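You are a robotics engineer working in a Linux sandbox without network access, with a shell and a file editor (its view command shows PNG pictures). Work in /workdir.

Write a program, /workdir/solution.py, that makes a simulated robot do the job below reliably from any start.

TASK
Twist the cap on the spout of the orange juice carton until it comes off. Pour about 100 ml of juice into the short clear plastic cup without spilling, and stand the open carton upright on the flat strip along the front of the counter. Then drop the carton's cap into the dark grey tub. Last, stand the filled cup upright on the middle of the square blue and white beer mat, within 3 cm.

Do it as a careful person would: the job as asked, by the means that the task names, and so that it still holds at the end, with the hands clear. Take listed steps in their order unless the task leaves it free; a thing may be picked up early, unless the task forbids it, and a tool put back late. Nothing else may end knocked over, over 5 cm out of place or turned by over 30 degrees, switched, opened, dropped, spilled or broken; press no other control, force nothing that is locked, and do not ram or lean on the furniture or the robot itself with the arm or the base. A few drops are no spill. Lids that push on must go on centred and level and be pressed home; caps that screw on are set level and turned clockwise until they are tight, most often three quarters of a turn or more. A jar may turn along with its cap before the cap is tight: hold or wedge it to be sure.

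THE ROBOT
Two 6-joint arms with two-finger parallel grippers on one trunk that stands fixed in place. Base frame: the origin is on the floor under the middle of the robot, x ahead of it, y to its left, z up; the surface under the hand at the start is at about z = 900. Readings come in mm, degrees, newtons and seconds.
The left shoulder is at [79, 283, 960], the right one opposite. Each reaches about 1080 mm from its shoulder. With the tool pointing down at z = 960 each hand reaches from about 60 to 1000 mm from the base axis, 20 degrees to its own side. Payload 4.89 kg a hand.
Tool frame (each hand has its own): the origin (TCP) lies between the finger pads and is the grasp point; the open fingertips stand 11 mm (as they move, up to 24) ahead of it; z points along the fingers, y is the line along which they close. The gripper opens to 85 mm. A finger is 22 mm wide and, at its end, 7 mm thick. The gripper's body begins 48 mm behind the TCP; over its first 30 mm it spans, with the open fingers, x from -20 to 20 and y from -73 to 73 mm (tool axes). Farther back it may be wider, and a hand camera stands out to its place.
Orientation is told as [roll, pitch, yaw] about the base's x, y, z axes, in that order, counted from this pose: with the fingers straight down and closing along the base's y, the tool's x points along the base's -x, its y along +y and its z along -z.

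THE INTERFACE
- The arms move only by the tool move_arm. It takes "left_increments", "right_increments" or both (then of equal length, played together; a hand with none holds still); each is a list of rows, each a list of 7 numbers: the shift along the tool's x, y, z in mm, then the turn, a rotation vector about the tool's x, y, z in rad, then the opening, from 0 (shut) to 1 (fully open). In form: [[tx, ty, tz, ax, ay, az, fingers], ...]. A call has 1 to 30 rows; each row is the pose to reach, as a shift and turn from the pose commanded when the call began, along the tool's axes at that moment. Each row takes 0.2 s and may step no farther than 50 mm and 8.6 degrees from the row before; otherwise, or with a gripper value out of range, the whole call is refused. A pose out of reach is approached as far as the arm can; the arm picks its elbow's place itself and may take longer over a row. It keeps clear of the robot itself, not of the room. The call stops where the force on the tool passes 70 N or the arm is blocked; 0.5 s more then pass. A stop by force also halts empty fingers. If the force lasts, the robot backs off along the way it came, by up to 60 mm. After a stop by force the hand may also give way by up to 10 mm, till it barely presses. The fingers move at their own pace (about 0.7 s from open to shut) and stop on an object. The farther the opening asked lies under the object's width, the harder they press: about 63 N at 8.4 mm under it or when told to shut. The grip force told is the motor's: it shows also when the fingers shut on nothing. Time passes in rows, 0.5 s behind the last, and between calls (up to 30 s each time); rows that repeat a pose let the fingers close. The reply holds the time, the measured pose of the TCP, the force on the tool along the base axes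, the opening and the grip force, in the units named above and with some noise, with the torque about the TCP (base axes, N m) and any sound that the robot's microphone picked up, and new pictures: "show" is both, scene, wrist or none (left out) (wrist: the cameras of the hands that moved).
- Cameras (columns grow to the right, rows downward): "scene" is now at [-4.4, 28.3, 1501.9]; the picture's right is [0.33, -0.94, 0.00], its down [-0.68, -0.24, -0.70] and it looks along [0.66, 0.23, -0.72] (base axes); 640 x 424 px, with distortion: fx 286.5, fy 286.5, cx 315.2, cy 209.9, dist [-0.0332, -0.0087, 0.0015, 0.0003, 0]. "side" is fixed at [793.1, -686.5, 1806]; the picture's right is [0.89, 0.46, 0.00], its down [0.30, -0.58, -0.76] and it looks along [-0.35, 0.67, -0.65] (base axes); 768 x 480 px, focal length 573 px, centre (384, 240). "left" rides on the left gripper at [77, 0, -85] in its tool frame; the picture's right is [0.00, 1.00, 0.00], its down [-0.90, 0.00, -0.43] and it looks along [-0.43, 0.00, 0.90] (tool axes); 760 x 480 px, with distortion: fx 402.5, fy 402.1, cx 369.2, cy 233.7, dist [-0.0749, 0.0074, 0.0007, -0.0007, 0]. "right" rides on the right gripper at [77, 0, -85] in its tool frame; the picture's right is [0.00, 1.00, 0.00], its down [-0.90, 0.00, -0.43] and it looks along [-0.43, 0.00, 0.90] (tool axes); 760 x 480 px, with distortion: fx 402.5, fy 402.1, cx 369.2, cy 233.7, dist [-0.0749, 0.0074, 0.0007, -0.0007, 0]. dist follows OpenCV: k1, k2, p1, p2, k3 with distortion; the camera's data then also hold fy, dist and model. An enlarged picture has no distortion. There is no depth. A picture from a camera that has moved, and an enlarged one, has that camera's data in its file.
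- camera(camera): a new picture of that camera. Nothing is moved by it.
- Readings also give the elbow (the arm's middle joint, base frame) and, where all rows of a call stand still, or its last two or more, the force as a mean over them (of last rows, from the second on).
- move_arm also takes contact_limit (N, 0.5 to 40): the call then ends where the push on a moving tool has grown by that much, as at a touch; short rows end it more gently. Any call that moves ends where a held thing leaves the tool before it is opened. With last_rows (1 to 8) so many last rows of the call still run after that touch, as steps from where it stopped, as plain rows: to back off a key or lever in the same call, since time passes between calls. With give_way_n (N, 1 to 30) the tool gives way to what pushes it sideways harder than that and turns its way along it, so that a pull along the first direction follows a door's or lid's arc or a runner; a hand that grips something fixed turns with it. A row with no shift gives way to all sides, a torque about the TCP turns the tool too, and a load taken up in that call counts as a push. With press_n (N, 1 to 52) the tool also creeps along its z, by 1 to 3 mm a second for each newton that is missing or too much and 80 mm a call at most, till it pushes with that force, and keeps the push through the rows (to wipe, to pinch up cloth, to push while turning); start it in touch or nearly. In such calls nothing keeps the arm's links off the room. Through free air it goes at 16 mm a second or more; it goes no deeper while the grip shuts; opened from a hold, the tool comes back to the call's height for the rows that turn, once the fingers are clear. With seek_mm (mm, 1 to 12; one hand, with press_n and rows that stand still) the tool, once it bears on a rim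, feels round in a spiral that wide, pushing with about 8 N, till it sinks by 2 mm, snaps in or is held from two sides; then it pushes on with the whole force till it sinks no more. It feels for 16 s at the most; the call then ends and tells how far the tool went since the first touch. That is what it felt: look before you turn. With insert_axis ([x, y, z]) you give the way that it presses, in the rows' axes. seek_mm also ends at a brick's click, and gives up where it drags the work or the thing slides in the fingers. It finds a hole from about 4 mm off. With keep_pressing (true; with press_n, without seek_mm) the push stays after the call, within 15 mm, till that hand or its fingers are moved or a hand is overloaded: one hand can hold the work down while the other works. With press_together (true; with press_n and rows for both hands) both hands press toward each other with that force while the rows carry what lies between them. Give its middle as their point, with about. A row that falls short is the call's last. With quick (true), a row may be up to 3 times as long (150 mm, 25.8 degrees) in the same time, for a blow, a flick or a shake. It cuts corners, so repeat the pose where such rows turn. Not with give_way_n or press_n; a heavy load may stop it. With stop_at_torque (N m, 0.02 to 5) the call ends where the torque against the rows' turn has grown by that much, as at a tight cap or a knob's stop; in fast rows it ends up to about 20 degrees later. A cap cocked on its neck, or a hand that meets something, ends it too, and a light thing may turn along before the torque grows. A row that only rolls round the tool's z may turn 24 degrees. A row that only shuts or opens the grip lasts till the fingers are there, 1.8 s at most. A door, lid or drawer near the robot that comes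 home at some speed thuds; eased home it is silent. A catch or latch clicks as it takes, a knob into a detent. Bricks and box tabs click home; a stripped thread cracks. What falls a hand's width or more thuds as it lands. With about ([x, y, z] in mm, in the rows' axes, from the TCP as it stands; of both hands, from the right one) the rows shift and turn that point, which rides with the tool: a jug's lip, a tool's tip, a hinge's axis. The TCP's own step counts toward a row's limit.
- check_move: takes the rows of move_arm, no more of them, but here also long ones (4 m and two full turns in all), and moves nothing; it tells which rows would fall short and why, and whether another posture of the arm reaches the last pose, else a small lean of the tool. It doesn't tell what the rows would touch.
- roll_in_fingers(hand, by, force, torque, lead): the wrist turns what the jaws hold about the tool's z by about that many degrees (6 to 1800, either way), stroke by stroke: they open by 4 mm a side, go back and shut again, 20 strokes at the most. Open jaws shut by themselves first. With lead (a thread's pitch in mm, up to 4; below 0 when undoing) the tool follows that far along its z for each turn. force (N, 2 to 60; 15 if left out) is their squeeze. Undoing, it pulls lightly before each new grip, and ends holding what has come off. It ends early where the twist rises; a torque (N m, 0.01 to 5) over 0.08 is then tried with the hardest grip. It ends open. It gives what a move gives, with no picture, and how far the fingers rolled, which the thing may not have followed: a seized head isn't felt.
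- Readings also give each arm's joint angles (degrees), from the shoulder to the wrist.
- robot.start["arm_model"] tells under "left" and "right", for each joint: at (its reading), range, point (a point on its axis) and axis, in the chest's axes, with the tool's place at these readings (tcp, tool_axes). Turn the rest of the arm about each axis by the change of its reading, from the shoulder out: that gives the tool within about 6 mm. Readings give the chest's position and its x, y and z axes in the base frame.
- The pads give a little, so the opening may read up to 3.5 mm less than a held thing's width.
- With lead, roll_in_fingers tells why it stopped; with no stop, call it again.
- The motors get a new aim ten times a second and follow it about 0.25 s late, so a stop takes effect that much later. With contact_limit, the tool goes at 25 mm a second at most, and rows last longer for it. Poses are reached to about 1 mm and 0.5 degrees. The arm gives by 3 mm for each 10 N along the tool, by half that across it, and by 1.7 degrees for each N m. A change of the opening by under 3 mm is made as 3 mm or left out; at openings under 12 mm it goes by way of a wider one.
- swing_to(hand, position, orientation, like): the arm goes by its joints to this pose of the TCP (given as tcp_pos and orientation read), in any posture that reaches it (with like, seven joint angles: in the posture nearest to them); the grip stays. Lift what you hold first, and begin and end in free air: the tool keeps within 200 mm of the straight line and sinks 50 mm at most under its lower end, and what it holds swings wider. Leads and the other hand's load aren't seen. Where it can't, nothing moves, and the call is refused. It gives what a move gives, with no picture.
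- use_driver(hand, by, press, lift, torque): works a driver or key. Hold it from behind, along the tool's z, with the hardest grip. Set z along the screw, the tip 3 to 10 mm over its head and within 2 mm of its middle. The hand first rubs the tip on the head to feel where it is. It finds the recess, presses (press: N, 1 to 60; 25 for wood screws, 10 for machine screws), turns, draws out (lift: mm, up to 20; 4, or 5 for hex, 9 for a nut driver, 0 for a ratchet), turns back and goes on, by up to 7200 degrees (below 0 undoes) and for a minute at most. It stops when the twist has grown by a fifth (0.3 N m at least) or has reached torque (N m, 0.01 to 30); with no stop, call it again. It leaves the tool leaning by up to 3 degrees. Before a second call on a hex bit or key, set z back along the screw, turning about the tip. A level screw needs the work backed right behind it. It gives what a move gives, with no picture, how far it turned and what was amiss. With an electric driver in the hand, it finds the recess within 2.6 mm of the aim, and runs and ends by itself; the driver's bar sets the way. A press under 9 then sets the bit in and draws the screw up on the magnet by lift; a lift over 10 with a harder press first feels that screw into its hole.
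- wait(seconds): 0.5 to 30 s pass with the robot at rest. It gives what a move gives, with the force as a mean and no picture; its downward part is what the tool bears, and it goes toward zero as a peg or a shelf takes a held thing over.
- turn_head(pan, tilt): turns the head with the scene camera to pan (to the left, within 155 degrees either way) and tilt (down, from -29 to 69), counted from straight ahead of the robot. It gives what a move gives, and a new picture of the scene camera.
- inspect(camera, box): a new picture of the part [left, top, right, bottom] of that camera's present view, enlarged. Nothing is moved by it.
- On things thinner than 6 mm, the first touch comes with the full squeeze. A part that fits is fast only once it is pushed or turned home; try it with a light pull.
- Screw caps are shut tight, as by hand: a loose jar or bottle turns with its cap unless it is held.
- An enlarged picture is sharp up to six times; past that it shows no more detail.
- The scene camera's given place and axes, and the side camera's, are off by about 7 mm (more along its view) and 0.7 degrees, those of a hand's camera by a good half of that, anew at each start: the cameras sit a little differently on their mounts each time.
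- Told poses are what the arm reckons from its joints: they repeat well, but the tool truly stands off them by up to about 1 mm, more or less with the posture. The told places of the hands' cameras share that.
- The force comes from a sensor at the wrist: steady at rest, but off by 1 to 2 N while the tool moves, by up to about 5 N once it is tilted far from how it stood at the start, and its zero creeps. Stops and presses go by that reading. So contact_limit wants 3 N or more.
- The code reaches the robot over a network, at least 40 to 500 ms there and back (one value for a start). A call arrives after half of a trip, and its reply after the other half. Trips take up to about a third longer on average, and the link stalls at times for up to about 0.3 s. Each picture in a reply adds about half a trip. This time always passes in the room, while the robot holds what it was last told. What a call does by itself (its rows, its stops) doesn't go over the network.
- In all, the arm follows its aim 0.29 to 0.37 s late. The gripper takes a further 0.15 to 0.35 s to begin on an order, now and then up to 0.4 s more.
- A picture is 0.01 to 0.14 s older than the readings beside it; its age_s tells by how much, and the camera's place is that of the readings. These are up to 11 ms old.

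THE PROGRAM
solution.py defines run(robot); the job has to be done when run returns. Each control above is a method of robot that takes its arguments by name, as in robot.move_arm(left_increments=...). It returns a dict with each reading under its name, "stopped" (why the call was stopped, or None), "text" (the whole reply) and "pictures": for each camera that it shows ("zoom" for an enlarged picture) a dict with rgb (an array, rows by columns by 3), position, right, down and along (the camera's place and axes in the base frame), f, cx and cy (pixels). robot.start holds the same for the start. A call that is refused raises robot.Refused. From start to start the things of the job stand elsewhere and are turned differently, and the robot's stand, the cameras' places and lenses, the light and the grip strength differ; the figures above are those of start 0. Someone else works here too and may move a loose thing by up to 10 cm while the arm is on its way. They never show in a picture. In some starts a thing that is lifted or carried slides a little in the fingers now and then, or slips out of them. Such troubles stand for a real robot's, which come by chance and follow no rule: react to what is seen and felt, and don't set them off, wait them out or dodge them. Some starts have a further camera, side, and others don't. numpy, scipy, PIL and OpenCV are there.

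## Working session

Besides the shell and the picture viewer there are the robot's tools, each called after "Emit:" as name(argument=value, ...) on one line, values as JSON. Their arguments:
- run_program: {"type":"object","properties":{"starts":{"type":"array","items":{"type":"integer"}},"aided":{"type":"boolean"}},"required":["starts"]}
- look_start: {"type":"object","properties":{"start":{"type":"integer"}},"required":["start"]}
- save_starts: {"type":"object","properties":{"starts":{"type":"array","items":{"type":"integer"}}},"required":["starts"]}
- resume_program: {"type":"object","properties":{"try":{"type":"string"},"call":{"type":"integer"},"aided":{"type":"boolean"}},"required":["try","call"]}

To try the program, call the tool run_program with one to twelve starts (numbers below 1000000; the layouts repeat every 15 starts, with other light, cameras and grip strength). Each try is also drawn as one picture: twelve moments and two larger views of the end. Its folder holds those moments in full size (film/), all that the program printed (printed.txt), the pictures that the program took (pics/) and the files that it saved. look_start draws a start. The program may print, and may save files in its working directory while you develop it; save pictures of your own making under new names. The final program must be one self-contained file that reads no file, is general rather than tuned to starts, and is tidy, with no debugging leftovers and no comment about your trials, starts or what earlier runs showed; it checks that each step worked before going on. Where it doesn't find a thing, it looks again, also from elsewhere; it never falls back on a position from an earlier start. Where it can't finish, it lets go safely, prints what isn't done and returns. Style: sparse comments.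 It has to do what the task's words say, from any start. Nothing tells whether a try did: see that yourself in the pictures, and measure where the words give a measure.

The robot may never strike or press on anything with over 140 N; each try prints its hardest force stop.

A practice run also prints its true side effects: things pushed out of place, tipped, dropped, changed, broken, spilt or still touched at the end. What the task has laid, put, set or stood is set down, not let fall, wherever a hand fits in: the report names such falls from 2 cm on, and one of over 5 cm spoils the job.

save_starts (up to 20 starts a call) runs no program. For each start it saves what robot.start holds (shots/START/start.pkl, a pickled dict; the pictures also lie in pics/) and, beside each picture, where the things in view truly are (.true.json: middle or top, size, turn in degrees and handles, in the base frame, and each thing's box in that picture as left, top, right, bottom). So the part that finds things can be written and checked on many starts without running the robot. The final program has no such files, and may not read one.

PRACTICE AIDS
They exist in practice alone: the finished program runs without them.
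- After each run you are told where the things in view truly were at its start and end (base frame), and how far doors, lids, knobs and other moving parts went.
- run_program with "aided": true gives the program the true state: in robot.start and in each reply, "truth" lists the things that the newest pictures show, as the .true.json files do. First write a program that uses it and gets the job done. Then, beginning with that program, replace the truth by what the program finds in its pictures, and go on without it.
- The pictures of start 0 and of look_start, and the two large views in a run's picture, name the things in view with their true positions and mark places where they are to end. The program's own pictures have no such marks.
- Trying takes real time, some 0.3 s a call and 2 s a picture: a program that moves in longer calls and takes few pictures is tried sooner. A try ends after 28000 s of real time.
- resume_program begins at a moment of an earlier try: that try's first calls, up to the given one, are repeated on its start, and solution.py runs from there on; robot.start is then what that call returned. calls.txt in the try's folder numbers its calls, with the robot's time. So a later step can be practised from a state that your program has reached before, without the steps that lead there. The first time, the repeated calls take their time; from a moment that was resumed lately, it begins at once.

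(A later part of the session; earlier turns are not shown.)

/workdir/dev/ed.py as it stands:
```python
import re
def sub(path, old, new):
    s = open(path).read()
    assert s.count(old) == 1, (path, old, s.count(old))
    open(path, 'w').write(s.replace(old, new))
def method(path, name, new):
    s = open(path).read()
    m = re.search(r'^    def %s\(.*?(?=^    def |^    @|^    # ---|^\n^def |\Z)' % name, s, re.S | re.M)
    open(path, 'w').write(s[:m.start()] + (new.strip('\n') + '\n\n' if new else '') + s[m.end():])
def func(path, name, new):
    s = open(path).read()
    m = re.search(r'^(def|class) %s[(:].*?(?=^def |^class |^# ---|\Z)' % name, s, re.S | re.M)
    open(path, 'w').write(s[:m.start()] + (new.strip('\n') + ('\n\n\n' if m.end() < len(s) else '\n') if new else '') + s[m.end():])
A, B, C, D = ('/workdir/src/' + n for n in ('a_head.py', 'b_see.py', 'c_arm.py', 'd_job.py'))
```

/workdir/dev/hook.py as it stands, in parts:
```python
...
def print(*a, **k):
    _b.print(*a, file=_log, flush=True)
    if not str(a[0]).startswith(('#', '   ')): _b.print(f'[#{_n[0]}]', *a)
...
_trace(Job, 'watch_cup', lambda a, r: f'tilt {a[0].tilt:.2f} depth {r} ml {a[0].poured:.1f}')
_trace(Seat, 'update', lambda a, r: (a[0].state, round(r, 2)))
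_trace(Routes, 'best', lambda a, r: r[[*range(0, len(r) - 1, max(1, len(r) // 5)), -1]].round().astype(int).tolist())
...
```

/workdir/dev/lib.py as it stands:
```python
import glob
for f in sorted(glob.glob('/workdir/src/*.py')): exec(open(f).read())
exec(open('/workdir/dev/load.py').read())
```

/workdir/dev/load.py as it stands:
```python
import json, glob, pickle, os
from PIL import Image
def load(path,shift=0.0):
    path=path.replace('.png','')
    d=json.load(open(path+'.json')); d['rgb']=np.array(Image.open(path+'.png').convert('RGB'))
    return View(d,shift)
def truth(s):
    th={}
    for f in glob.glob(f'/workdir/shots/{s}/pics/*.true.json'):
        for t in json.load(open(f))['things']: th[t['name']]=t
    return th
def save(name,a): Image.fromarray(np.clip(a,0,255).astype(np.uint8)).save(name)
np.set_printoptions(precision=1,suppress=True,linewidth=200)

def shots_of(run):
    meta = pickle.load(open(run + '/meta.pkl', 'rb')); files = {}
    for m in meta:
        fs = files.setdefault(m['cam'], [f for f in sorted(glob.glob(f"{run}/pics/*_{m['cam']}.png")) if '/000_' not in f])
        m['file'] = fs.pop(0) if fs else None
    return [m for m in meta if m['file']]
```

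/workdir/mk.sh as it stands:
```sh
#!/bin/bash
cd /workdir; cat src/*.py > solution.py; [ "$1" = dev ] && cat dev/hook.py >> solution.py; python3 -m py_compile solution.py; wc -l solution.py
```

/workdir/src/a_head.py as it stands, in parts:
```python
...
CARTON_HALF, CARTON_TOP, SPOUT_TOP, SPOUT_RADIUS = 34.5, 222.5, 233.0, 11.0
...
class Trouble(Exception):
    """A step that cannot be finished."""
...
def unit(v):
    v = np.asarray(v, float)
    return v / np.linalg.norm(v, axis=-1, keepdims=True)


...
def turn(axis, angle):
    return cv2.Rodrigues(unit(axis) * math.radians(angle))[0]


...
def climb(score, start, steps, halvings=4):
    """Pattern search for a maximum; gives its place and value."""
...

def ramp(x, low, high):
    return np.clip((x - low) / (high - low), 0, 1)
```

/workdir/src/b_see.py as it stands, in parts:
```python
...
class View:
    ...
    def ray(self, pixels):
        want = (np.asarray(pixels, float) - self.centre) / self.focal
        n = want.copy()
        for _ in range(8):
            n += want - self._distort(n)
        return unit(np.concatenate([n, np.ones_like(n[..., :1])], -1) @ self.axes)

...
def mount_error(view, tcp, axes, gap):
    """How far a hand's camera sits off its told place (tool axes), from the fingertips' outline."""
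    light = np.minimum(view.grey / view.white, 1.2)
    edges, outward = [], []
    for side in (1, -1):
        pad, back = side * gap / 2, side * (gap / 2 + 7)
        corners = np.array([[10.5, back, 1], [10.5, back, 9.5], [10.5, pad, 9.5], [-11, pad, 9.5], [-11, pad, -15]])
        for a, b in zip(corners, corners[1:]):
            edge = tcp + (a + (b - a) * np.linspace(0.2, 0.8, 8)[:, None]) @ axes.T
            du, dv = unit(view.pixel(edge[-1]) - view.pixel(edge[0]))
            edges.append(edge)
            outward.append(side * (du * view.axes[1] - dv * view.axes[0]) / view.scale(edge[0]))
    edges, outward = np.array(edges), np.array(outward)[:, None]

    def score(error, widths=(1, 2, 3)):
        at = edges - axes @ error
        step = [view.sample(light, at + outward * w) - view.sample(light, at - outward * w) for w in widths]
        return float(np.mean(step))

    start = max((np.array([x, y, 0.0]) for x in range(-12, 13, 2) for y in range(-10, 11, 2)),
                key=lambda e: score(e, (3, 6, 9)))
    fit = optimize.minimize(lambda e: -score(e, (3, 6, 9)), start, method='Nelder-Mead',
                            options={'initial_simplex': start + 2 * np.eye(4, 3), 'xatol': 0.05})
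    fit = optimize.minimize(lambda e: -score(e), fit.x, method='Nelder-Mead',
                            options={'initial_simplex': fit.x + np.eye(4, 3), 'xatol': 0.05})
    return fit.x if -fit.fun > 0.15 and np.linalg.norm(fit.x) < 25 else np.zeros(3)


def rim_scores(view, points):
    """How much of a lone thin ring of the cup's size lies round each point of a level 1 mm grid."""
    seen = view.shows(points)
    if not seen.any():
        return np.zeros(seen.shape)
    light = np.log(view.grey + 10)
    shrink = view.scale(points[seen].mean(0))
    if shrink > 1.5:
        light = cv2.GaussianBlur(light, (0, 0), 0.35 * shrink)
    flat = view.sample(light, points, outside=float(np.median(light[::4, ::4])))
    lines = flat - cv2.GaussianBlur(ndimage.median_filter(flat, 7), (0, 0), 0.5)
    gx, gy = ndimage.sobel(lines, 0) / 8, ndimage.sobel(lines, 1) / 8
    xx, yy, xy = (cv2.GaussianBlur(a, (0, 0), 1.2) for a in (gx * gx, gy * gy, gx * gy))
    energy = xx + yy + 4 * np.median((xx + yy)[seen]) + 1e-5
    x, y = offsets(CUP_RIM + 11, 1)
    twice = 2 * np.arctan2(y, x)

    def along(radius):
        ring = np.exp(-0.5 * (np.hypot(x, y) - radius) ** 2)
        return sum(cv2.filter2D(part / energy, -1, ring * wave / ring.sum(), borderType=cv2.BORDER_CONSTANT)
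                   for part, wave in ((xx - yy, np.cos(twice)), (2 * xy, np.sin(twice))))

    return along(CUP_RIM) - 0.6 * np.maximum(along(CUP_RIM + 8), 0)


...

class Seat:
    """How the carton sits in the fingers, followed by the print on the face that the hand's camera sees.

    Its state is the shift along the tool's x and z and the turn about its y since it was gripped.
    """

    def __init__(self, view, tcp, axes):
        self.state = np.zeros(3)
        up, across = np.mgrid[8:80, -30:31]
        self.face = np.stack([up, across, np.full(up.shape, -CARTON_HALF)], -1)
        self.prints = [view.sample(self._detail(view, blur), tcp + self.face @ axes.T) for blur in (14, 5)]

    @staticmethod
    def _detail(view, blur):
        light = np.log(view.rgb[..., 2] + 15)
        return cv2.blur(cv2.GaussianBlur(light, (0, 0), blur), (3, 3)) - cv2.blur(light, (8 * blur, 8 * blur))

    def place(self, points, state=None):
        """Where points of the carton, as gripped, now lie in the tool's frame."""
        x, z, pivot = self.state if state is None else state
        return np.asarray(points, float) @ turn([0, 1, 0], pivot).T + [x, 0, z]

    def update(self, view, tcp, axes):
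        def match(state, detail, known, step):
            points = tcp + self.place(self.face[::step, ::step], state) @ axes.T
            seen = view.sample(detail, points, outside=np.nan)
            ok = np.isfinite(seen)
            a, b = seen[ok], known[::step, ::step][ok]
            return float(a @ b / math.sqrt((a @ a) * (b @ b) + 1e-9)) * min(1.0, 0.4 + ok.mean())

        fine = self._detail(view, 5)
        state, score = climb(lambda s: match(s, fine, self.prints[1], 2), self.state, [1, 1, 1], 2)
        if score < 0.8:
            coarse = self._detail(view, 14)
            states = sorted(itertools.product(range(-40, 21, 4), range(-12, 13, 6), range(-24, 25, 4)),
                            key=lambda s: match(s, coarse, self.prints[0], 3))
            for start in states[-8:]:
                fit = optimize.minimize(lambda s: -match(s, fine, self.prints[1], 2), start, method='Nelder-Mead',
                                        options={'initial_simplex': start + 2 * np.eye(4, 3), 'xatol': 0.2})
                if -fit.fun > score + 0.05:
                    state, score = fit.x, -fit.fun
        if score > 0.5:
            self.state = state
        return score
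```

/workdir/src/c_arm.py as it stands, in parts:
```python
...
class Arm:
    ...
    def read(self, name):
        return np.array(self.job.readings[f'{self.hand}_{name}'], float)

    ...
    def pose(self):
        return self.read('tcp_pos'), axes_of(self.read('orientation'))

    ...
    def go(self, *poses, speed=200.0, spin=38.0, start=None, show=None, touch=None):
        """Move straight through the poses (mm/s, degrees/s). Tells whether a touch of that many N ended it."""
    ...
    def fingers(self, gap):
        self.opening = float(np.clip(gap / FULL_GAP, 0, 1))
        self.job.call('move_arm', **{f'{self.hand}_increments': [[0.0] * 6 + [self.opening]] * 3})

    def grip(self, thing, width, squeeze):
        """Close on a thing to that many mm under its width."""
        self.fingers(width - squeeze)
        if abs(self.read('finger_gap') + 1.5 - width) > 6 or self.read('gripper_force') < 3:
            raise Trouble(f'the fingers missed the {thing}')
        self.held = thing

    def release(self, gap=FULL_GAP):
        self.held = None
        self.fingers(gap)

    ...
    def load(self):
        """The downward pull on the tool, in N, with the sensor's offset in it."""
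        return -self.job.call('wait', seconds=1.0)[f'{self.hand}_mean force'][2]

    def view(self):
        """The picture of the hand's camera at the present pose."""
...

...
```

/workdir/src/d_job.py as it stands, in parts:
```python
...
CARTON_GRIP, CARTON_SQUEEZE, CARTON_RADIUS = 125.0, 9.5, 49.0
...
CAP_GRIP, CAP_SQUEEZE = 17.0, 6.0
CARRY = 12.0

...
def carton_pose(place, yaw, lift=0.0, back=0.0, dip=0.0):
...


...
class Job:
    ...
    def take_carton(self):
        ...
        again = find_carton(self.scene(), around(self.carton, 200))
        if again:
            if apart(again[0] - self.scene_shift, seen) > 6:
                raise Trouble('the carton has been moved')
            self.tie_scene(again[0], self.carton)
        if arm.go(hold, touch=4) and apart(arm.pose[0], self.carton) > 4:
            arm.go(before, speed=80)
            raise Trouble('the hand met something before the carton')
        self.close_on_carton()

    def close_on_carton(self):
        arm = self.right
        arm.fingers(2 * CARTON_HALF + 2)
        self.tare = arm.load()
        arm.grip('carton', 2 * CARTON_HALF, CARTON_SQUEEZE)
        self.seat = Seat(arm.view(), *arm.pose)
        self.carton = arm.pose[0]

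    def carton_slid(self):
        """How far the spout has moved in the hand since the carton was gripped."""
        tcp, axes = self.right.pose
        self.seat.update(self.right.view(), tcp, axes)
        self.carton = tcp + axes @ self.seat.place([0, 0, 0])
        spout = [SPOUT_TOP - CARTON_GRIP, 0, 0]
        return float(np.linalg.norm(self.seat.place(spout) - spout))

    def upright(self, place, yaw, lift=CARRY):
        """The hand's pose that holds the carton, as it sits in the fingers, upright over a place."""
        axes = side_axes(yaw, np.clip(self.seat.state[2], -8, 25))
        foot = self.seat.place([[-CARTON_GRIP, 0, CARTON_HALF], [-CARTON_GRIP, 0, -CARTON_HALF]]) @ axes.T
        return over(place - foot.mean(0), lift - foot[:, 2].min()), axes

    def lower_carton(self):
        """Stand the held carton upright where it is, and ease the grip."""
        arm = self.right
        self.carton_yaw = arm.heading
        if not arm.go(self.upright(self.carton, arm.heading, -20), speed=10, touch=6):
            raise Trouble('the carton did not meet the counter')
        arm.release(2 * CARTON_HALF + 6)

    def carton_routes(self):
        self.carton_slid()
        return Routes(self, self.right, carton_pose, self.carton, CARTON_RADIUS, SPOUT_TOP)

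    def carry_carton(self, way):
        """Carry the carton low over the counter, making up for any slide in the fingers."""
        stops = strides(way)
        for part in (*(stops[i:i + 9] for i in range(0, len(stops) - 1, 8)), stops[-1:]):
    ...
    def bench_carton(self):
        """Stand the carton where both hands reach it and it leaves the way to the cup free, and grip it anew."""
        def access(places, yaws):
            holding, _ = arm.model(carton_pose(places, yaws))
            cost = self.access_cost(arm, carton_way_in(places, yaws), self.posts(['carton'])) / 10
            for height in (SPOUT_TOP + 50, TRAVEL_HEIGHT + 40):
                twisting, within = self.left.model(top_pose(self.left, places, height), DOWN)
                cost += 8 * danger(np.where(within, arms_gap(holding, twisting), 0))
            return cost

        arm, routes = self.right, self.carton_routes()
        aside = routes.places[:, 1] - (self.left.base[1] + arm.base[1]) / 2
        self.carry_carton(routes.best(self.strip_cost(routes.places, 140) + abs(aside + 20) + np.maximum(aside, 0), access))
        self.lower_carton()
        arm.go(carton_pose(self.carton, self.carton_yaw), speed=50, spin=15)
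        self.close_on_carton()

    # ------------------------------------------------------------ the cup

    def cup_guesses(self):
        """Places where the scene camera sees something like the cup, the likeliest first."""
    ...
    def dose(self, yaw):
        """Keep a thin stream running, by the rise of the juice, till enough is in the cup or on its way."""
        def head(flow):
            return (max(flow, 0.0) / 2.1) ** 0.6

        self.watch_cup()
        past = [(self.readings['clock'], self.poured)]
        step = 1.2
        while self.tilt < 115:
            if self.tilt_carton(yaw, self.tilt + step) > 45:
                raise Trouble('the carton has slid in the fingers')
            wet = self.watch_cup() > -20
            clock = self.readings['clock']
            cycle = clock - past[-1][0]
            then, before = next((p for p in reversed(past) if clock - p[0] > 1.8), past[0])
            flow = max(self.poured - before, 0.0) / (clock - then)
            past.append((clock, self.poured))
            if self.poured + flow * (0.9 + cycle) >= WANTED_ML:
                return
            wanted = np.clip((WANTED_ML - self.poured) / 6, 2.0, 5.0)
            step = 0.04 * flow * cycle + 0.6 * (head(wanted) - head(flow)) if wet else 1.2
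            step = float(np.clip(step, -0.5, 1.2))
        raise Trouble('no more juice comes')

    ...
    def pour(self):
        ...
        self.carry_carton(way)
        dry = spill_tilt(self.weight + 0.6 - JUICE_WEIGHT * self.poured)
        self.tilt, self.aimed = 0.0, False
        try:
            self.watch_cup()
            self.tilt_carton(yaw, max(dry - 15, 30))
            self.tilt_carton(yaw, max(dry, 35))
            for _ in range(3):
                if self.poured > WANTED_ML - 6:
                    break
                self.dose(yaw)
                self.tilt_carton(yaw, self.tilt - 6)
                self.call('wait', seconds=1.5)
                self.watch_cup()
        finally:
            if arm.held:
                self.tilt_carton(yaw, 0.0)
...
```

```bash
cd /workdir; cat > dev/seat2.py <<'EOF'
exec(open('/workdir/dev/lib.py').read())
import time, sys
class Seat2(Seat):
    def __init__(self, view, tcp, axes):
        self.state = np.zeros(3)
        eye, rays, marks = self._features(view, tcp, axes)
        points = self._on_face(self.state, eye, rays)
        keep = (abs(points[:, 1]) < CARTON_HALF - 4) & (points[:, 0] > 12)
        self.points, self.marks = points[keep], marks[keep]

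    @staticmethod
    def _features(view, tcp, axes):
        light = np.log(view.grey + 15)
        detail = 128 + 250 * (cv2.GaussianBlur(light, (0, 0), 1.0) - cv2.blur(light, (90, 90)))
        pixels, marks = [], []
        for stretch in STRETCH:
            im = cv2.resize(np.clip(detail, 0, 255).astype(np.uint8), None, fx=stretch[0], fy=stretch[1], interpolation=cv2.INTER_AREA)
            keys, m = cv2.SIFT_create(1500).detectAndCompute(im, None)
            pixels += [np.array(k.pt) / stretch for k in keys]; marks += list(m)
        return (view.eye - tcp) @ axes, view.ray(np.array(pixels)) @ axes, np.array(marks)

    @staticmethod
    def _on_face(state, eye, rays):
        pivot = turn([0, 1, 0], state[2])
        eye, rays = (eye - [state[0], 0, state[1]]) @ pivot, rays @ pivot
        return (eye + rays * (-FACE - eye[2]) / np.maximum(rays[:, 2:], 0.05))[:, :2]

    def update(self, view, tcp, axes):
        eye, rays, marks = self._features(view, tcp, axes)
        pairs = cv2.BFMatcher(crossCheck=True).match(self.marks, marks)
        i, j = np.array([(p.queryIdx, p.trainIdx) for p in pairs], int).reshape(-1, 2).T
        def misfit(state):
            return np.linalg.norm(self._on_face(state, eye, rays[j]) - self.points[i], axis=1)
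        def score(state, width=1.0):
            return np.exp(-0.5 * (misfit(state) / width) ** 2).sum()
        starts = sorted(itertools.product(range(-44, 13, 4), (-6, 0, 6), range(-28, 23, 2)), key=lambda s: score(s, 3.0))
        state, s = max((climb(score, climb(lambda s: score(s, 3.0), start, [2, 2, 1], 1)[0], [1, 1, 0.5], 3) for start in [self.state, *starts[-4:]]), key=lambda f: f[1])
        if NM:
            fit = optimize.minimize(lambda s: -score(s), state, method='Nelder-Mead', options={'initial_simplex': state + np.eye(4, 3), 'xatol': 0.1})
            state, s = fit.x, -fit.fun
        self.state = state
        return len(self.marks), len(i), round(s)
FACE = float(sys.argv[1]); STRETCH = eval(sys.argv[2]); NM = 1
ST = [(-8,0,0), (-18,0,0), (-35,0,0), (-8,0,8), (-8,0,13), (-6,0,16), (-15,3,18), (-25,0,12), (-20,-5,5), (-8,0,-8), (-8,4,-15), (-22,-4,-20), (-12,0,-26)]
for run in sys.argv[3:]:
    ms = [m for m in shots_of(run) if m['cam'] == 'right']
    k = [i for i, m in enumerate(ms) if 'close_on_carton' in m['names']][0]
    m = ms[k]; v = load(m['file'], m['shift'])
    seat, old = Seat2(v, *m['pose']), Seat(v, *m['pose'])
    print(run, m['file'][-14:], len(seat.marks), (v.eye - m['pose'][0]) @ m['pose'][1])
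    for m, st in zip(ms[k + 1:], ST if '020' in run else [(0,0,0)] + [(-6,0,18)] * 4):
        v = load(m['file'], m['shift']); seat.state = old.state = np.zeros(3)
        t = time.process_time(); r = seat.update(v, *m['pose']); t = time.process_time() - t
        o = old.update(v, *m['pose'])
        print('  ', st, r[1:], seat.state - st, f'{t:.2f}s', '| old', old.state - st, round(o, 2))
EOF
python3 dev/seat2.py 34.5 '[(1,1)]' runs/019_start3 runs/020_start{7,8,9,11}
```

```text
runs/019_start3 /022_right.png 550 [ 74.5  -6.3 -77.1]
   (0, 0, 0) (421, 385) [ 0.  -0.4  0.1] 0.17s | old [ 0.  -0.5  0. ] 0.98
   (-6, 0, 18) (132, 9) [ 0.3 -2.1 -0.1] 0.14s | old [  6.   0. -18.] 0.4
   (-6, 0, 18) (134, 8) [ 0.6 -2.3 -0.1] 0.14s | old [  6.   0. -18.] 0.4
   (-6, 0, 18) (145, 6) [ 0.3 -2.2 -0.1] 0.14s | old [  6.   0. -18.] 0.4
   (-6, 0, 18) (142, 9) [ 0.8 -1.8  0. ] 0.14s | old [  6.   0. -18.] 0.4
runs/020_start7 /020_right.png 196 [ 76.8   0.6 -92.3]
   (-8, 0, 0) (128, 48) [-2.7 -1.3 -3.4] 0.14s | old [-2.  -0.7 -2.1] 0.6
   (-18, 0, 0) (128, 48) [-2.7 -0.8 -2.9] 0.14s | old [-1.7 -0.1 -1.4] 0.54
   (-35, 0, 0) (102, 19) [-9.2 -1.8 -7.2] 0.14s | old [35.  0.  0.] 0.32
   (-8, 0, 8) (117, 42) [-4.  -0.2 -3.3] 0.13s | old [ 8.  0. -8.] 0.3
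   (-8, 0, 13) (91, 21) [-3.9  1.6 -3.1] 0.13s | old [  8.   0. -13.] 0.26
   (-6, 0, 16) (83, 22) [-6.1 -1.6 -4.7] 0.13s | old [  6.   0. -16.] 0.28
   (-15, 3, 18) (78, 7) [-3.8  1.8 -1.9] 0.13s | old [ 15.  -3. -18.] 0.25
   (-25, 0, 12) (91, 19) [-5.1 -0.5 -3.2] 0.14s | old [ 25.   0. -12.] 0.26
   (-20, -5, 5) (101, 21) [-5.5 -1.6 -4.8] 0.13s | old [20.  5. -5.] 0.34
   (-8, 0, -8) (137, 49) [-2.5 -2.  -4.1] 0.14s | old [-1.8 -0.2 -1.8] 0.55
   (-8, 4, -15) (138, 69) [-1.5 -1.3 -1.4] 0.15s | old [-0.9 -0.7 -0.2] 0.81
   (-22, -4, -20) (131, 34) [-1.1 -3.4 -5.3] 0.16s | old [22.  4. 20.] 0.5
   (-12, 0, -26) (127, 37) [-1.5 -2.1 -1.3] 0.18s | old [-1.4 -0.3  0.9] 0.56
runs/020_start8 /020_right.png 230 [ 80.3   2.9 -81.6]
   (-8, 0, 0) (150, 97) [2.6 0.3 1.5] 0.13s | old [2.9 0.3 1.8] 0.86
   (-18, 0, 0) (125, 59) [ 1.  -0.9 -0. ] 0.13s | old [ 0.6 -1.1 -0.4] 0.72
   (-35, 0, 0) (112, 41) [ 2.4 -0.1  0.4] 0.14s | old [3.  0.1 0.9] 0.55
   (-8, 0, 8) (119, 42) [-1.8  0.7 -2.2] 0.13s | old [ 8.  0. -8.] 0.47
   (-8, 0, 13) (87, 32) [ 2.4 -0.   0.4] 0.12s | old [  8.   0. -13.] 0.45
   (-6, 0, 16) (71, 24) [ 3.   0.3 -0. ] 0.11s | old [  6.   0. -16.] 0.2
   (-15, 3, 18) (85, 5) [ 0.  -4.  -4.2] 0.12s | old [ 15.  -3. -18.] 0.4
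   (-25, 0, 12) (98, 7) [2.1 1.6 0. ] 0.13s | old [ 25.   0. -12.] 0.32
   (-20, -5, 5) (102, 46) [2.9 0.5 0.8] 0.13s | old [3.6 1.4 1.8] 0.66
   (-8, 0, -8) (164, 103) [1.1 0.5 2.6] 0.16s | old [ 1.2 -0.1  2.1] 0.81
   (-8, 4, -15) (152, 75) [ 0.3 -0.1  2.4] 0.16s | old [ 0.3 -1.6  1. ] 0.8
   (-22, -4, -20) (143, 66) [-0.1 -0.5  0.4] 0.16s | old [ 0.3 -0.8  0.6] 0.78
   (-12, 0, -26) (151, 70) [-7.6 -2.3  6.4] 0.16s | old [-6.9 -4.4  4.9] 0.75
runs/020_start9 /020_right.png 398 [ 78.6   1.3 -87.9]
   (-8, 0, 0) (272, 232) [0.5 0.7 1.4] 0.16s | old [1.5 1.9 2.8] 0.9
   (-18, 0, 0) (237, 200) [1.7 0.5 1.1] 0.16s | old [5.9 5.4 6.5] 0.76
   (-35, 0, 0) (206, 141) [ 1.5 -0.2  0.7] 0.16s | old [-3.9  4.6  0.4] 0.62
   (-8, 0, 8) (231, 201) [0.3 0.  0.1] 0.15s | old [2.7 4.5 3.8] 0.74
   (-8, 0, 13) (181, 104) [ 0.7 -1.3 -0.1] 0.14s | old [-4.6 12.4  3.6] 0.51
   (-6, 0, 16) (137, 46) [ 0.3 -0.7  0.3] 0.13s | old [-9.9  7.5 -0.8] 0.54
   (-15, 3, 18) (113, 11) [1.1 0.5 0.9] 0.13s | old [ 15.  -3. -18.] 0.42
   (-25, 0, 12) (133, 21) [ 2.  -1.9  0.1] 0.14s | old [ 25.   0. -12.] 0.44
   (-20, -5, 5) (202, 141) [0.7 1.2 0.5] 0.15s | old [-4.2  6.8  0.8] 0.63
   (-8, 0, -8) (244, 150) [0.6 3.  1.9] 0.16s | old [ 0.7 -0.8  0.7] 0.74
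   (-8, 4, -15) (224, 123) [ -0.2 -21.3 -13.4] 0.16s | old [4.4 7.8 8.7] 0.68
   (-22, -4, -20) (216, 112) [-0.   7.   4.3] 0.18s | old [-0.2  0.4  0.7] 0.68
   (-12, 0, -26) (193, 93) [  1.9 -16.4  -9.5] 0.19s | old [10.3 32.6 27.9] 0.63
runs/020_start11 /020_right.png 196 [ 78.4   1.  -78.3]
   (-8, 0, 0) (121, 87) [1.7 0.1 1.6] 0.12s | old [ 1.7 -0.3  1.2] 0.89
   (-18, 0, 0) (98, 51) [ 3.6 -0.2  2.2] 0.12s | old [ 3.7 -0.4  2.1] 0.64
   (-35, 0, 0) (92, 28) [ 4.5 -0.8  2.2] 0.12s | old [35.  0.  0.] 0.42
   (-8, 0, 8) (83, 48) [ 2.5 -0.3  0.9] 0.11s | old [ 1.8 -1.2  0. ] 0.73
   (-8, 0, 13) (64, 23) [ 1.9 -0.2  0.6] 0.10s | old [  8.   0. -13.] 0.4
   (-6, 0, 16) (53, 11) [4.7 2.1 2.6] 0.10s | old [  6.   0. -16.] 0.36
   (-15, 3, 18) (69, 3) [ 24.7  -7.9 -22. ] 0.11s | old [ 15.  -3. -18.] 0.31
   (-25, 0, 12) (81, 5) [9.4 4.6 6.3] 0.12s | old [ 25.   0. -12.] 0.17
   (-20, -5, 5) (91, 38) [ 1.8 -1.4 -0.1] 0.11s | old [ 2.2 -0.9  0.4] 0.77
   (-8, 0, -8) (131, 86) [ 1.9 -0.1  2.9] 0.12s | old [ 2.3 -0.1  3.1] 0.83
   (-8, 4, -15) (119, 63) [0.8 1.1 3.1] 0.13s | old [ 0.2 -1.1  0.7] 0.81
   (-22, -4, -20) (112, 56) [2.  1.4 4.6] 0.14s | old [2.4 0.8 4.4] 0.84
   (-12, 0, -26) (125, 49) [-0.2  0.3  2.2] 0.14s | old [-0.4 -2.4 -0.5] 0.78
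```

```bash
cd /workdir; cat > dev/ba.py <<'EOF'
exec(open('/workdir/dev/lib.py').read())
import sys
def feats(v):
    light = np.log(v.grey + 15)
    d = np.clip(128 + 250 * (cv2.GaussianBlur(light, (0, 0), 1.0) - cv2.blur(light, (90, 90))), 0, 255).astype(np.uint8)
    k, m = cv2.SIFT_create(1500).detectAndCompute(d, None)
    return np.array([p.pt for p in k]), m
for run in sys.argv[1:]:
    ms = [m for m in shots_of(run) if m['cam'] == 'right']
    k = [i for i, m in enumerate(ms) if 'close_on_carton' in m['names']][0]
    ms = ms[k + 1:]
    vs = [load(m['file']) for m in ms]; fs = [feats(v) for v in vs]
    obs = []
    for a, b in [(0,1),(0,2),(0,3),(0,8),(0,9),(0,10),(0,11),(0,12),(3,4),(3,9),(1,11),(9,12),(1,2)]:
        pairs = [(p.queryIdx, p.trainIdx) for p, q in cv2.BFMatcher().knnMatch(fs[a][1], fs[b][1], k=2) if p.distance < 0.65 * q.distance]
        i, j = np.array(pairs).T
        obs.append((a, b, vs[a].ray(fs[a][0][i]), vs[b].ray(fs[b][0][j])))
    def geo(p):
        out, pts = [], []
        for a, b, ra, rb in obs:
            A, Bm = ms[a]['pose'][1], ms[b]['pose'][1]
            R = cv2.Rodrigues(np.radians(p[3:6]))[0]
            ea, eb = vs[a].eye + A @ p[:3], vs[b].eye + Bm @ p[:3]
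            ra, rb = ra @ (A @ R @ A.T).T, rb @ (Bm @ R @ Bm.T).T
            n = unit(np.cross(eb - ea, ra))
            out.append(400 * (n * rb).sum(1))
            c = np.cross(ra, rb); t = (np.cross(eb - ea, rb) * c).sum(1) / (c * c).sum(1)
            pts.append(ea + ra * t[:, None])
        return np.concatenate(out), np.vstack(pts)
    fit = optimize.least_squares(lambda p: np.r_[geo(p)[0], p[1] * 0.1], np.zeros(6), loss='cauchy', f_scale=2)
    r, pts = geo(fit.x)
    m0 = [m for m in shots_of(run) if m['cam'] == 'right'][k]
    P = (pts[abs(r) < 2] - m0['pose'][0]) @ m0['pose'][1]
    P = P[(abs(P[:, 2] + 35) < 15) & (abs(P[:, 1]) < 36)]
    print(run, 'BA', fit.x, 'mount', m0['shift'] @ m0['pose'][1], 'med res', np.median(abs(r)).round(2), 'carton', (np.array(m0['truth']['juice carton'][0]) - m0['pose'][0]) @ m0['pose'][1])
    for lo in range(10, 110, 20):
        print('   up', lo, [np.median(q[:, 2]).round(1).item() if len(q := P[(abs(P[:, 0] - lo - 10) < 10) & (abs(P[:, 1] - y) < 7)]) > 5 else None for y in (-28, -14, 0, 14, 28)])
EOF
python3 dev/ba.py runs/020_start{7,8,9,10,11,12}
```

```text
runs/020_start7 BA [  11.8 -207.9  -16.5   -0.3    0.1    0.3] mount [-0.4  1.1 -8.1] med res 0.64 carton [-7.9 -2.  -0.3]
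   up 10 [None, None, None, None, None]
   up 30 [None, None, None, None, None]
   up 50 [None, None, None, None, None]
   up 70 [None, None, None, None, None]
   up 90 [None, None, None, None, None]
runs/020_start8 BA [ 4.1  3.6  0.9 -0.1  0.1  0.2] mount [2.5 2.6 2.6] med res 0.71 carton [-8.8  0.3  1.3]
   up 10 [-32.3, -32.3, -32.8, -32.8, None]
   up 30 [None, -32.7, -32.9, None, None]
   up 50 [-31.8, -32.7, None, None, None]
   up 70 [-32.1, -32.1, -32.4, -32.5, None]
   up 90 [None, None, None, None, None]
runs/020_start9 BA [ -0.9 -12.9  -1.2  -0.2   0.3   0.1] mount [ 1.4  0.8 -2.7] med res 0.57 carton [-8.7 -0.  -0.4]
   up 10 [None, None, None, None, None]
   up 30 [None, None, None, None, None]
   up 50 [-33.9, -34.2, -33.8, -33.2, None]
   up 70 [-33.9, None, -33.9, -33.8, None]
   up 90 [None, None, None, None, None]
runs/020_start10 BA [ 0.5  3.4 -1.3 -0.4  0.  -0. ] mount [ 0.5  3.5 -1.1] med res 0.46 carton [-7.6  0.4 -1.1]
   up 10 [None, None, -35.4, -35.2, None]
   up 30 [None, -35.5, -35.9, -35.8, None]
   up 50 [-34.7, -34.8, None, None, None]
   up 70 [-34.3, -34.5, -34.7, -34.7, None]
   up 90 [None, None, None, None, None]
runs/020_start11 BA [-2.   2.4  6.5 -0.1  0.4  0.1] mount [0.8 0.3 6.5] med res 0.41 carton [-8.7 -0.2  0. ]
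   up 10 [None, -34.0, -34.1, -34.6, None]
   up 30 [None, -33.7, None, None, None]
   up 50 [None, -33.4, -33.7, -33.7, None]
   up 70 [None, -33.6, -33.9, -34.2, None]
   up 90 [None, None, None, None, None]
runs/020_start12 BA [  3.2 -45.3  -5.8  -0.3   0.2   0.1] mount [ 1.   2.7 -3.5] med res 0.45 carton [-7.9  0.8 -0.9]
   up 10 [-34.1, None, None, None, None]
   up 30 [None, None, None, None, None]
   up 50 [None, None, None, None, None]
   up 70 [None, None, None, None, None]
   up 90 [None, None, None, None, None]
```

```bash
cd /workdir; cat > /tmp/e.py <<'EOF'
exec(open('dev/ed.py').read())
func(B, 'Seat', '''
class Seat:
    """How the carton sits in the fingers, followed by the print on the face that the hand's camera sees.

    Its state is the shift along the tool's x and z and the turn about its y since it was gripped.
    """

    def __init__(self, view, tcp, axes):
        self.state = np.zeros(3)
        eye, rays, marks = self._marks(view, tcp, axes)
        points = self._on_face(self.state, eye, rays)
        keep = (abs(points[:, 1]) < CARTON_HALF - 4) & (points[:, 0] > 12)
        self.points, self.marks = points[keep], marks[keep]
        if keep.sum() < 10:
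            raise Trouble("the carton's print is not to be seen")

    @staticmethod
    def _marks(view, tcp, axes):
        light = np.log(view.grey + 15)
        detail = 128 + 250 * (cv2.GaussianBlur(light, (0, 0), 1.0) - cv2.blur(light, (90, 90)))
        keys, marks = cv2.SIFT_create(1500).detectAndCompute(np.clip(detail, 0, 255).astype(np.uint8), None)
        if not keys:
            raise Trouble("the hand's camera shows nothing")
        return (view.eye - tcp) @ axes, view.ray([key.pt for key in keys]) @ axes, marks

    @staticmethod
    def _on_face(state, eye, rays):
        pivot = turn([0, 1, 0], state[2])
        eye, rays = (eye - [state[0], 0, state[1]]) @ pivot, rays @ pivot
        return (eye + rays * (-CARTON_HALF - eye[2]) / np.maximum(rays[:, 2:], 0.05))[:, :2]

    def place(self, points):
        """Where points of the carton, as gripped, now lie in the tool's frame."""
        x, z, pivot = self.state
        return np.asarray(points, float) @ turn([0, 1, 0], pivot).T + [x, 0, z]

    def update(self, view, tcp, axes):
        """Tells whether the print was found."""
        def score(state, width=1.0):
            misfit = np.linalg.norm(self._on_face(state, eye, rays[seen]) - self.points[known], axis=1)
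            return np.exp(-0.5 * (misfit / width) ** 2 - (state[1] / 30) ** 2).sum()

        eye, rays, marks = self._marks(view, tcp, axes)
        pairs = cv2.BFMatcher(crossCheck=True).match(self.marks, marks)
        known, seen = np.array([(pair.queryIdx, pair.trainIdx) for pair in pairs]).T
        states = itertools.product(range(-44, 13, 4), (-6, 0, 6), range(-28, 23, 2))
        starts = [self.state, *sorted(states, key=lambda s: score(s, 3.0))[-4:]]
        state = max((climb(score, climb(lambda s: score(s, 3.0), start, [2, 2, 1], 1)[0], [1, 1, 0.5], 3)[0]
                     for start in starts), key=score)
        state = polish(score, state, 1.0)
        if score(state) < 4.5:
            return False
        self.state = state
        return True
''')
sub(A, '''def ramp(''', '''def polish(score, start, step):
    """The nearest maximum of a score, by the simplex method."""
    options = {'initial_simplex': start + step * np.eye(len(start) + 1, len(start)), 'xatol': 0.05}
    return optimize.minimize(lambda p: -score(p), start, method='Nelder-Mead', options=options).x


def ramp(''')
s = open(B).read()
a, b = s.index("    fit = optimize.minimize(lambda e: -score(e, (3, 6, 9))"), s.index("def rim_scores")
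open(B, 'w').write(s[:a] + '''    error = polish(score, polish(lambda e: score(e, (3, 6, 9)), start, 2.0), 1.0)
    return error if score(error) > 0.15 and np.linalg.norm(error) < 25 else np.zeros(3)


''' + s[b:])
EOF
python3 /tmp/e.py; for f in runs/01[4-9]*/{log,printed}.txt; do [ -f $f ] && grep -q watch_cup $f && { echo $f; grep -E "watch_cup" $f | paste - - | awk '{print $2, $8, $12}' | tail -7 | tr '\n' '|'; echo; }; done
```

```text
runs/016_start2/log.txt
201.2 81.44 30.3|203.1 81.80 46.4|204.7 82.18 64.6|206.7 82.41 73.4|208.3 82.77 82.3|210.2 82.82 90.7|214.6 76.82 101.3|
runs/016_start4/log.txt
194.0 78.85 33.3|195.9 79.29 47.5|198.0 79.70 57.6|199.9 80.25 74.1|201.9 80.42 74.1|203.8 81.35 89.9|208.6 75.35 105.5|
runs/016_start5/log.txt
241.8 79.58 31.6|243.8 80.04 44.0|246.0 80.52 53.2|248.1 81.11 66.5|250.1 81.55 79.6|252.2 81.69 91.1|257.2 75.69 102.2|
runs/019_start2/log.txt
203.4 79.89 93.1|205.2 80.47 93.1|206.8 80.96 93.1|208.3 81.54 92.7|209.9 82.12 91.5|211.8 82.70 96.4|216.2 76.70 100.9|
runs/019_start6/log.txt
188.7 81.97 54.7|190.7 82.28 65.0|192.6 82.67 76.8|194.5 82.86 85.1|196.7 82.92 90.7|198.5 83.06 98.9|203.3 77.06 112.3|
runs/015_start0/printed.txt
221.8 85.39 90.7|224.2 85.98 90.7|226.6 86.56 89.9|228.9 87.14 91.5|231.2 87.48 94.8|233.5 87.72 98.9|238.8 81.72 104.7|
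runs/015_start3/printed.txt
192.4 78.24 54.3|194.2 78.61 52.9|196.0 79.17 62.8|197.6 79.62 71.8|199.2 79.87 78.0|201.0 80.04 87.9|205.7 74.04 98.9|
```

```bash
cd /workdir; cat > /tmp/e.py <<'EOF'
exec(open('dev/ed.py').read())
sub(D, '''        self.close_on_carton()

    def close_on_carton''', '''        arm.fingers(2 * CARTON_HALF + 2)
        self.tare = arm.load()
        arm.grip('carton', 2 * CARTON_HALF, CARTON_SQUEEZE)
        self.seat = Seat(arm.view(), *arm.pose)
        self.carton = arm.pose[0]

    def close_on_carton''')
method(D, 'close_on_carton', '')
method(D, 'carton_slid', '''
    def carton_slid(self):
        """How far the spout has moved in the hand since the carton was gripped."""
        tcp, axes = self.right.pose
        seen = self.seat.update(self.right.view(), tcp, axes)
        if not seen:
            # The print can't be made out once the carton leans close up to the camera.
            self.seat.state = np.array([min(self.seat.state[0], -6), 0, 14.0])
        self.carton = tcp + axes @ self.seat.place([0, 0, 0])
        spout = [SPOUT_TOP - CARTON_GRIP, 0, 0]
        return float(np.linalg.norm(self.seat.place(spout) - spout)) if seen else math.inf
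''')
sub(D, 'np.clip(self.seat.state[2], -8, 25)', 'np.clip(self.seat.state[2], -13, 25)')
method(D, 'lower_carton', '''
    def lower_carton(self):
        """Stand the held carton upright where it is, and ease the grip."""
        arm, place, yaw = self.right, self.carton, self.right.heading
        for last in (False, False, True):
            pivot = self.seat.state[2]
            if not arm.go(self.upright(place, yaw, -20), speed=10, touch=6, show='wrist'):
                raise Trouble('the carton did not meet the counter')
            self.carton_slid()
            if last or abs(self.seat.state[2] - pivot) < 5:
                break
            arm.go(self.upright(place, yaw), speed=40, spin=15)
        self.carton_yaw = yaw
        arm.release(2 * CARTON_HALF + 6)
''')
sub(D, '''        self.lower_carton()
        arm.go(carton_pose(self.carton, self.carton_yaw), speed=50, spin=15)
        self.close_on_carton()
''', '''        self.lower_carton()
        self.carton_slid()
        arm.go(carton_pose(self.carton, self.carton_yaw), speed=50, spin=15)
        arm.grip('carton', 2 * CARTON_HALF, CARTON_SQUEEZE)
        if self.carton_slid() > 12:
            raise Trouble('the carton sits askew in the fingers')
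''')
sub(D, "clock - p[0] > 1.8), past[0])", "clock - p[0] > 3.0), past[0])")
sub(D, "flow * (0.9 + cycle)", "flow * (2.3 + cycle / 2)")
sub(D, "WANTED_ML - 6", "WANTED_ML - 8")
sub(D, "CARRY = 12.0", "CARRY = 15.0")
sub('dev/hook.py', "(a[0].state, round(r, 2))", "(a[0].state, r)")
EOF
python3 /tmp/e.py; ./mk.sh dev
```

```text
1613 solution.py
```

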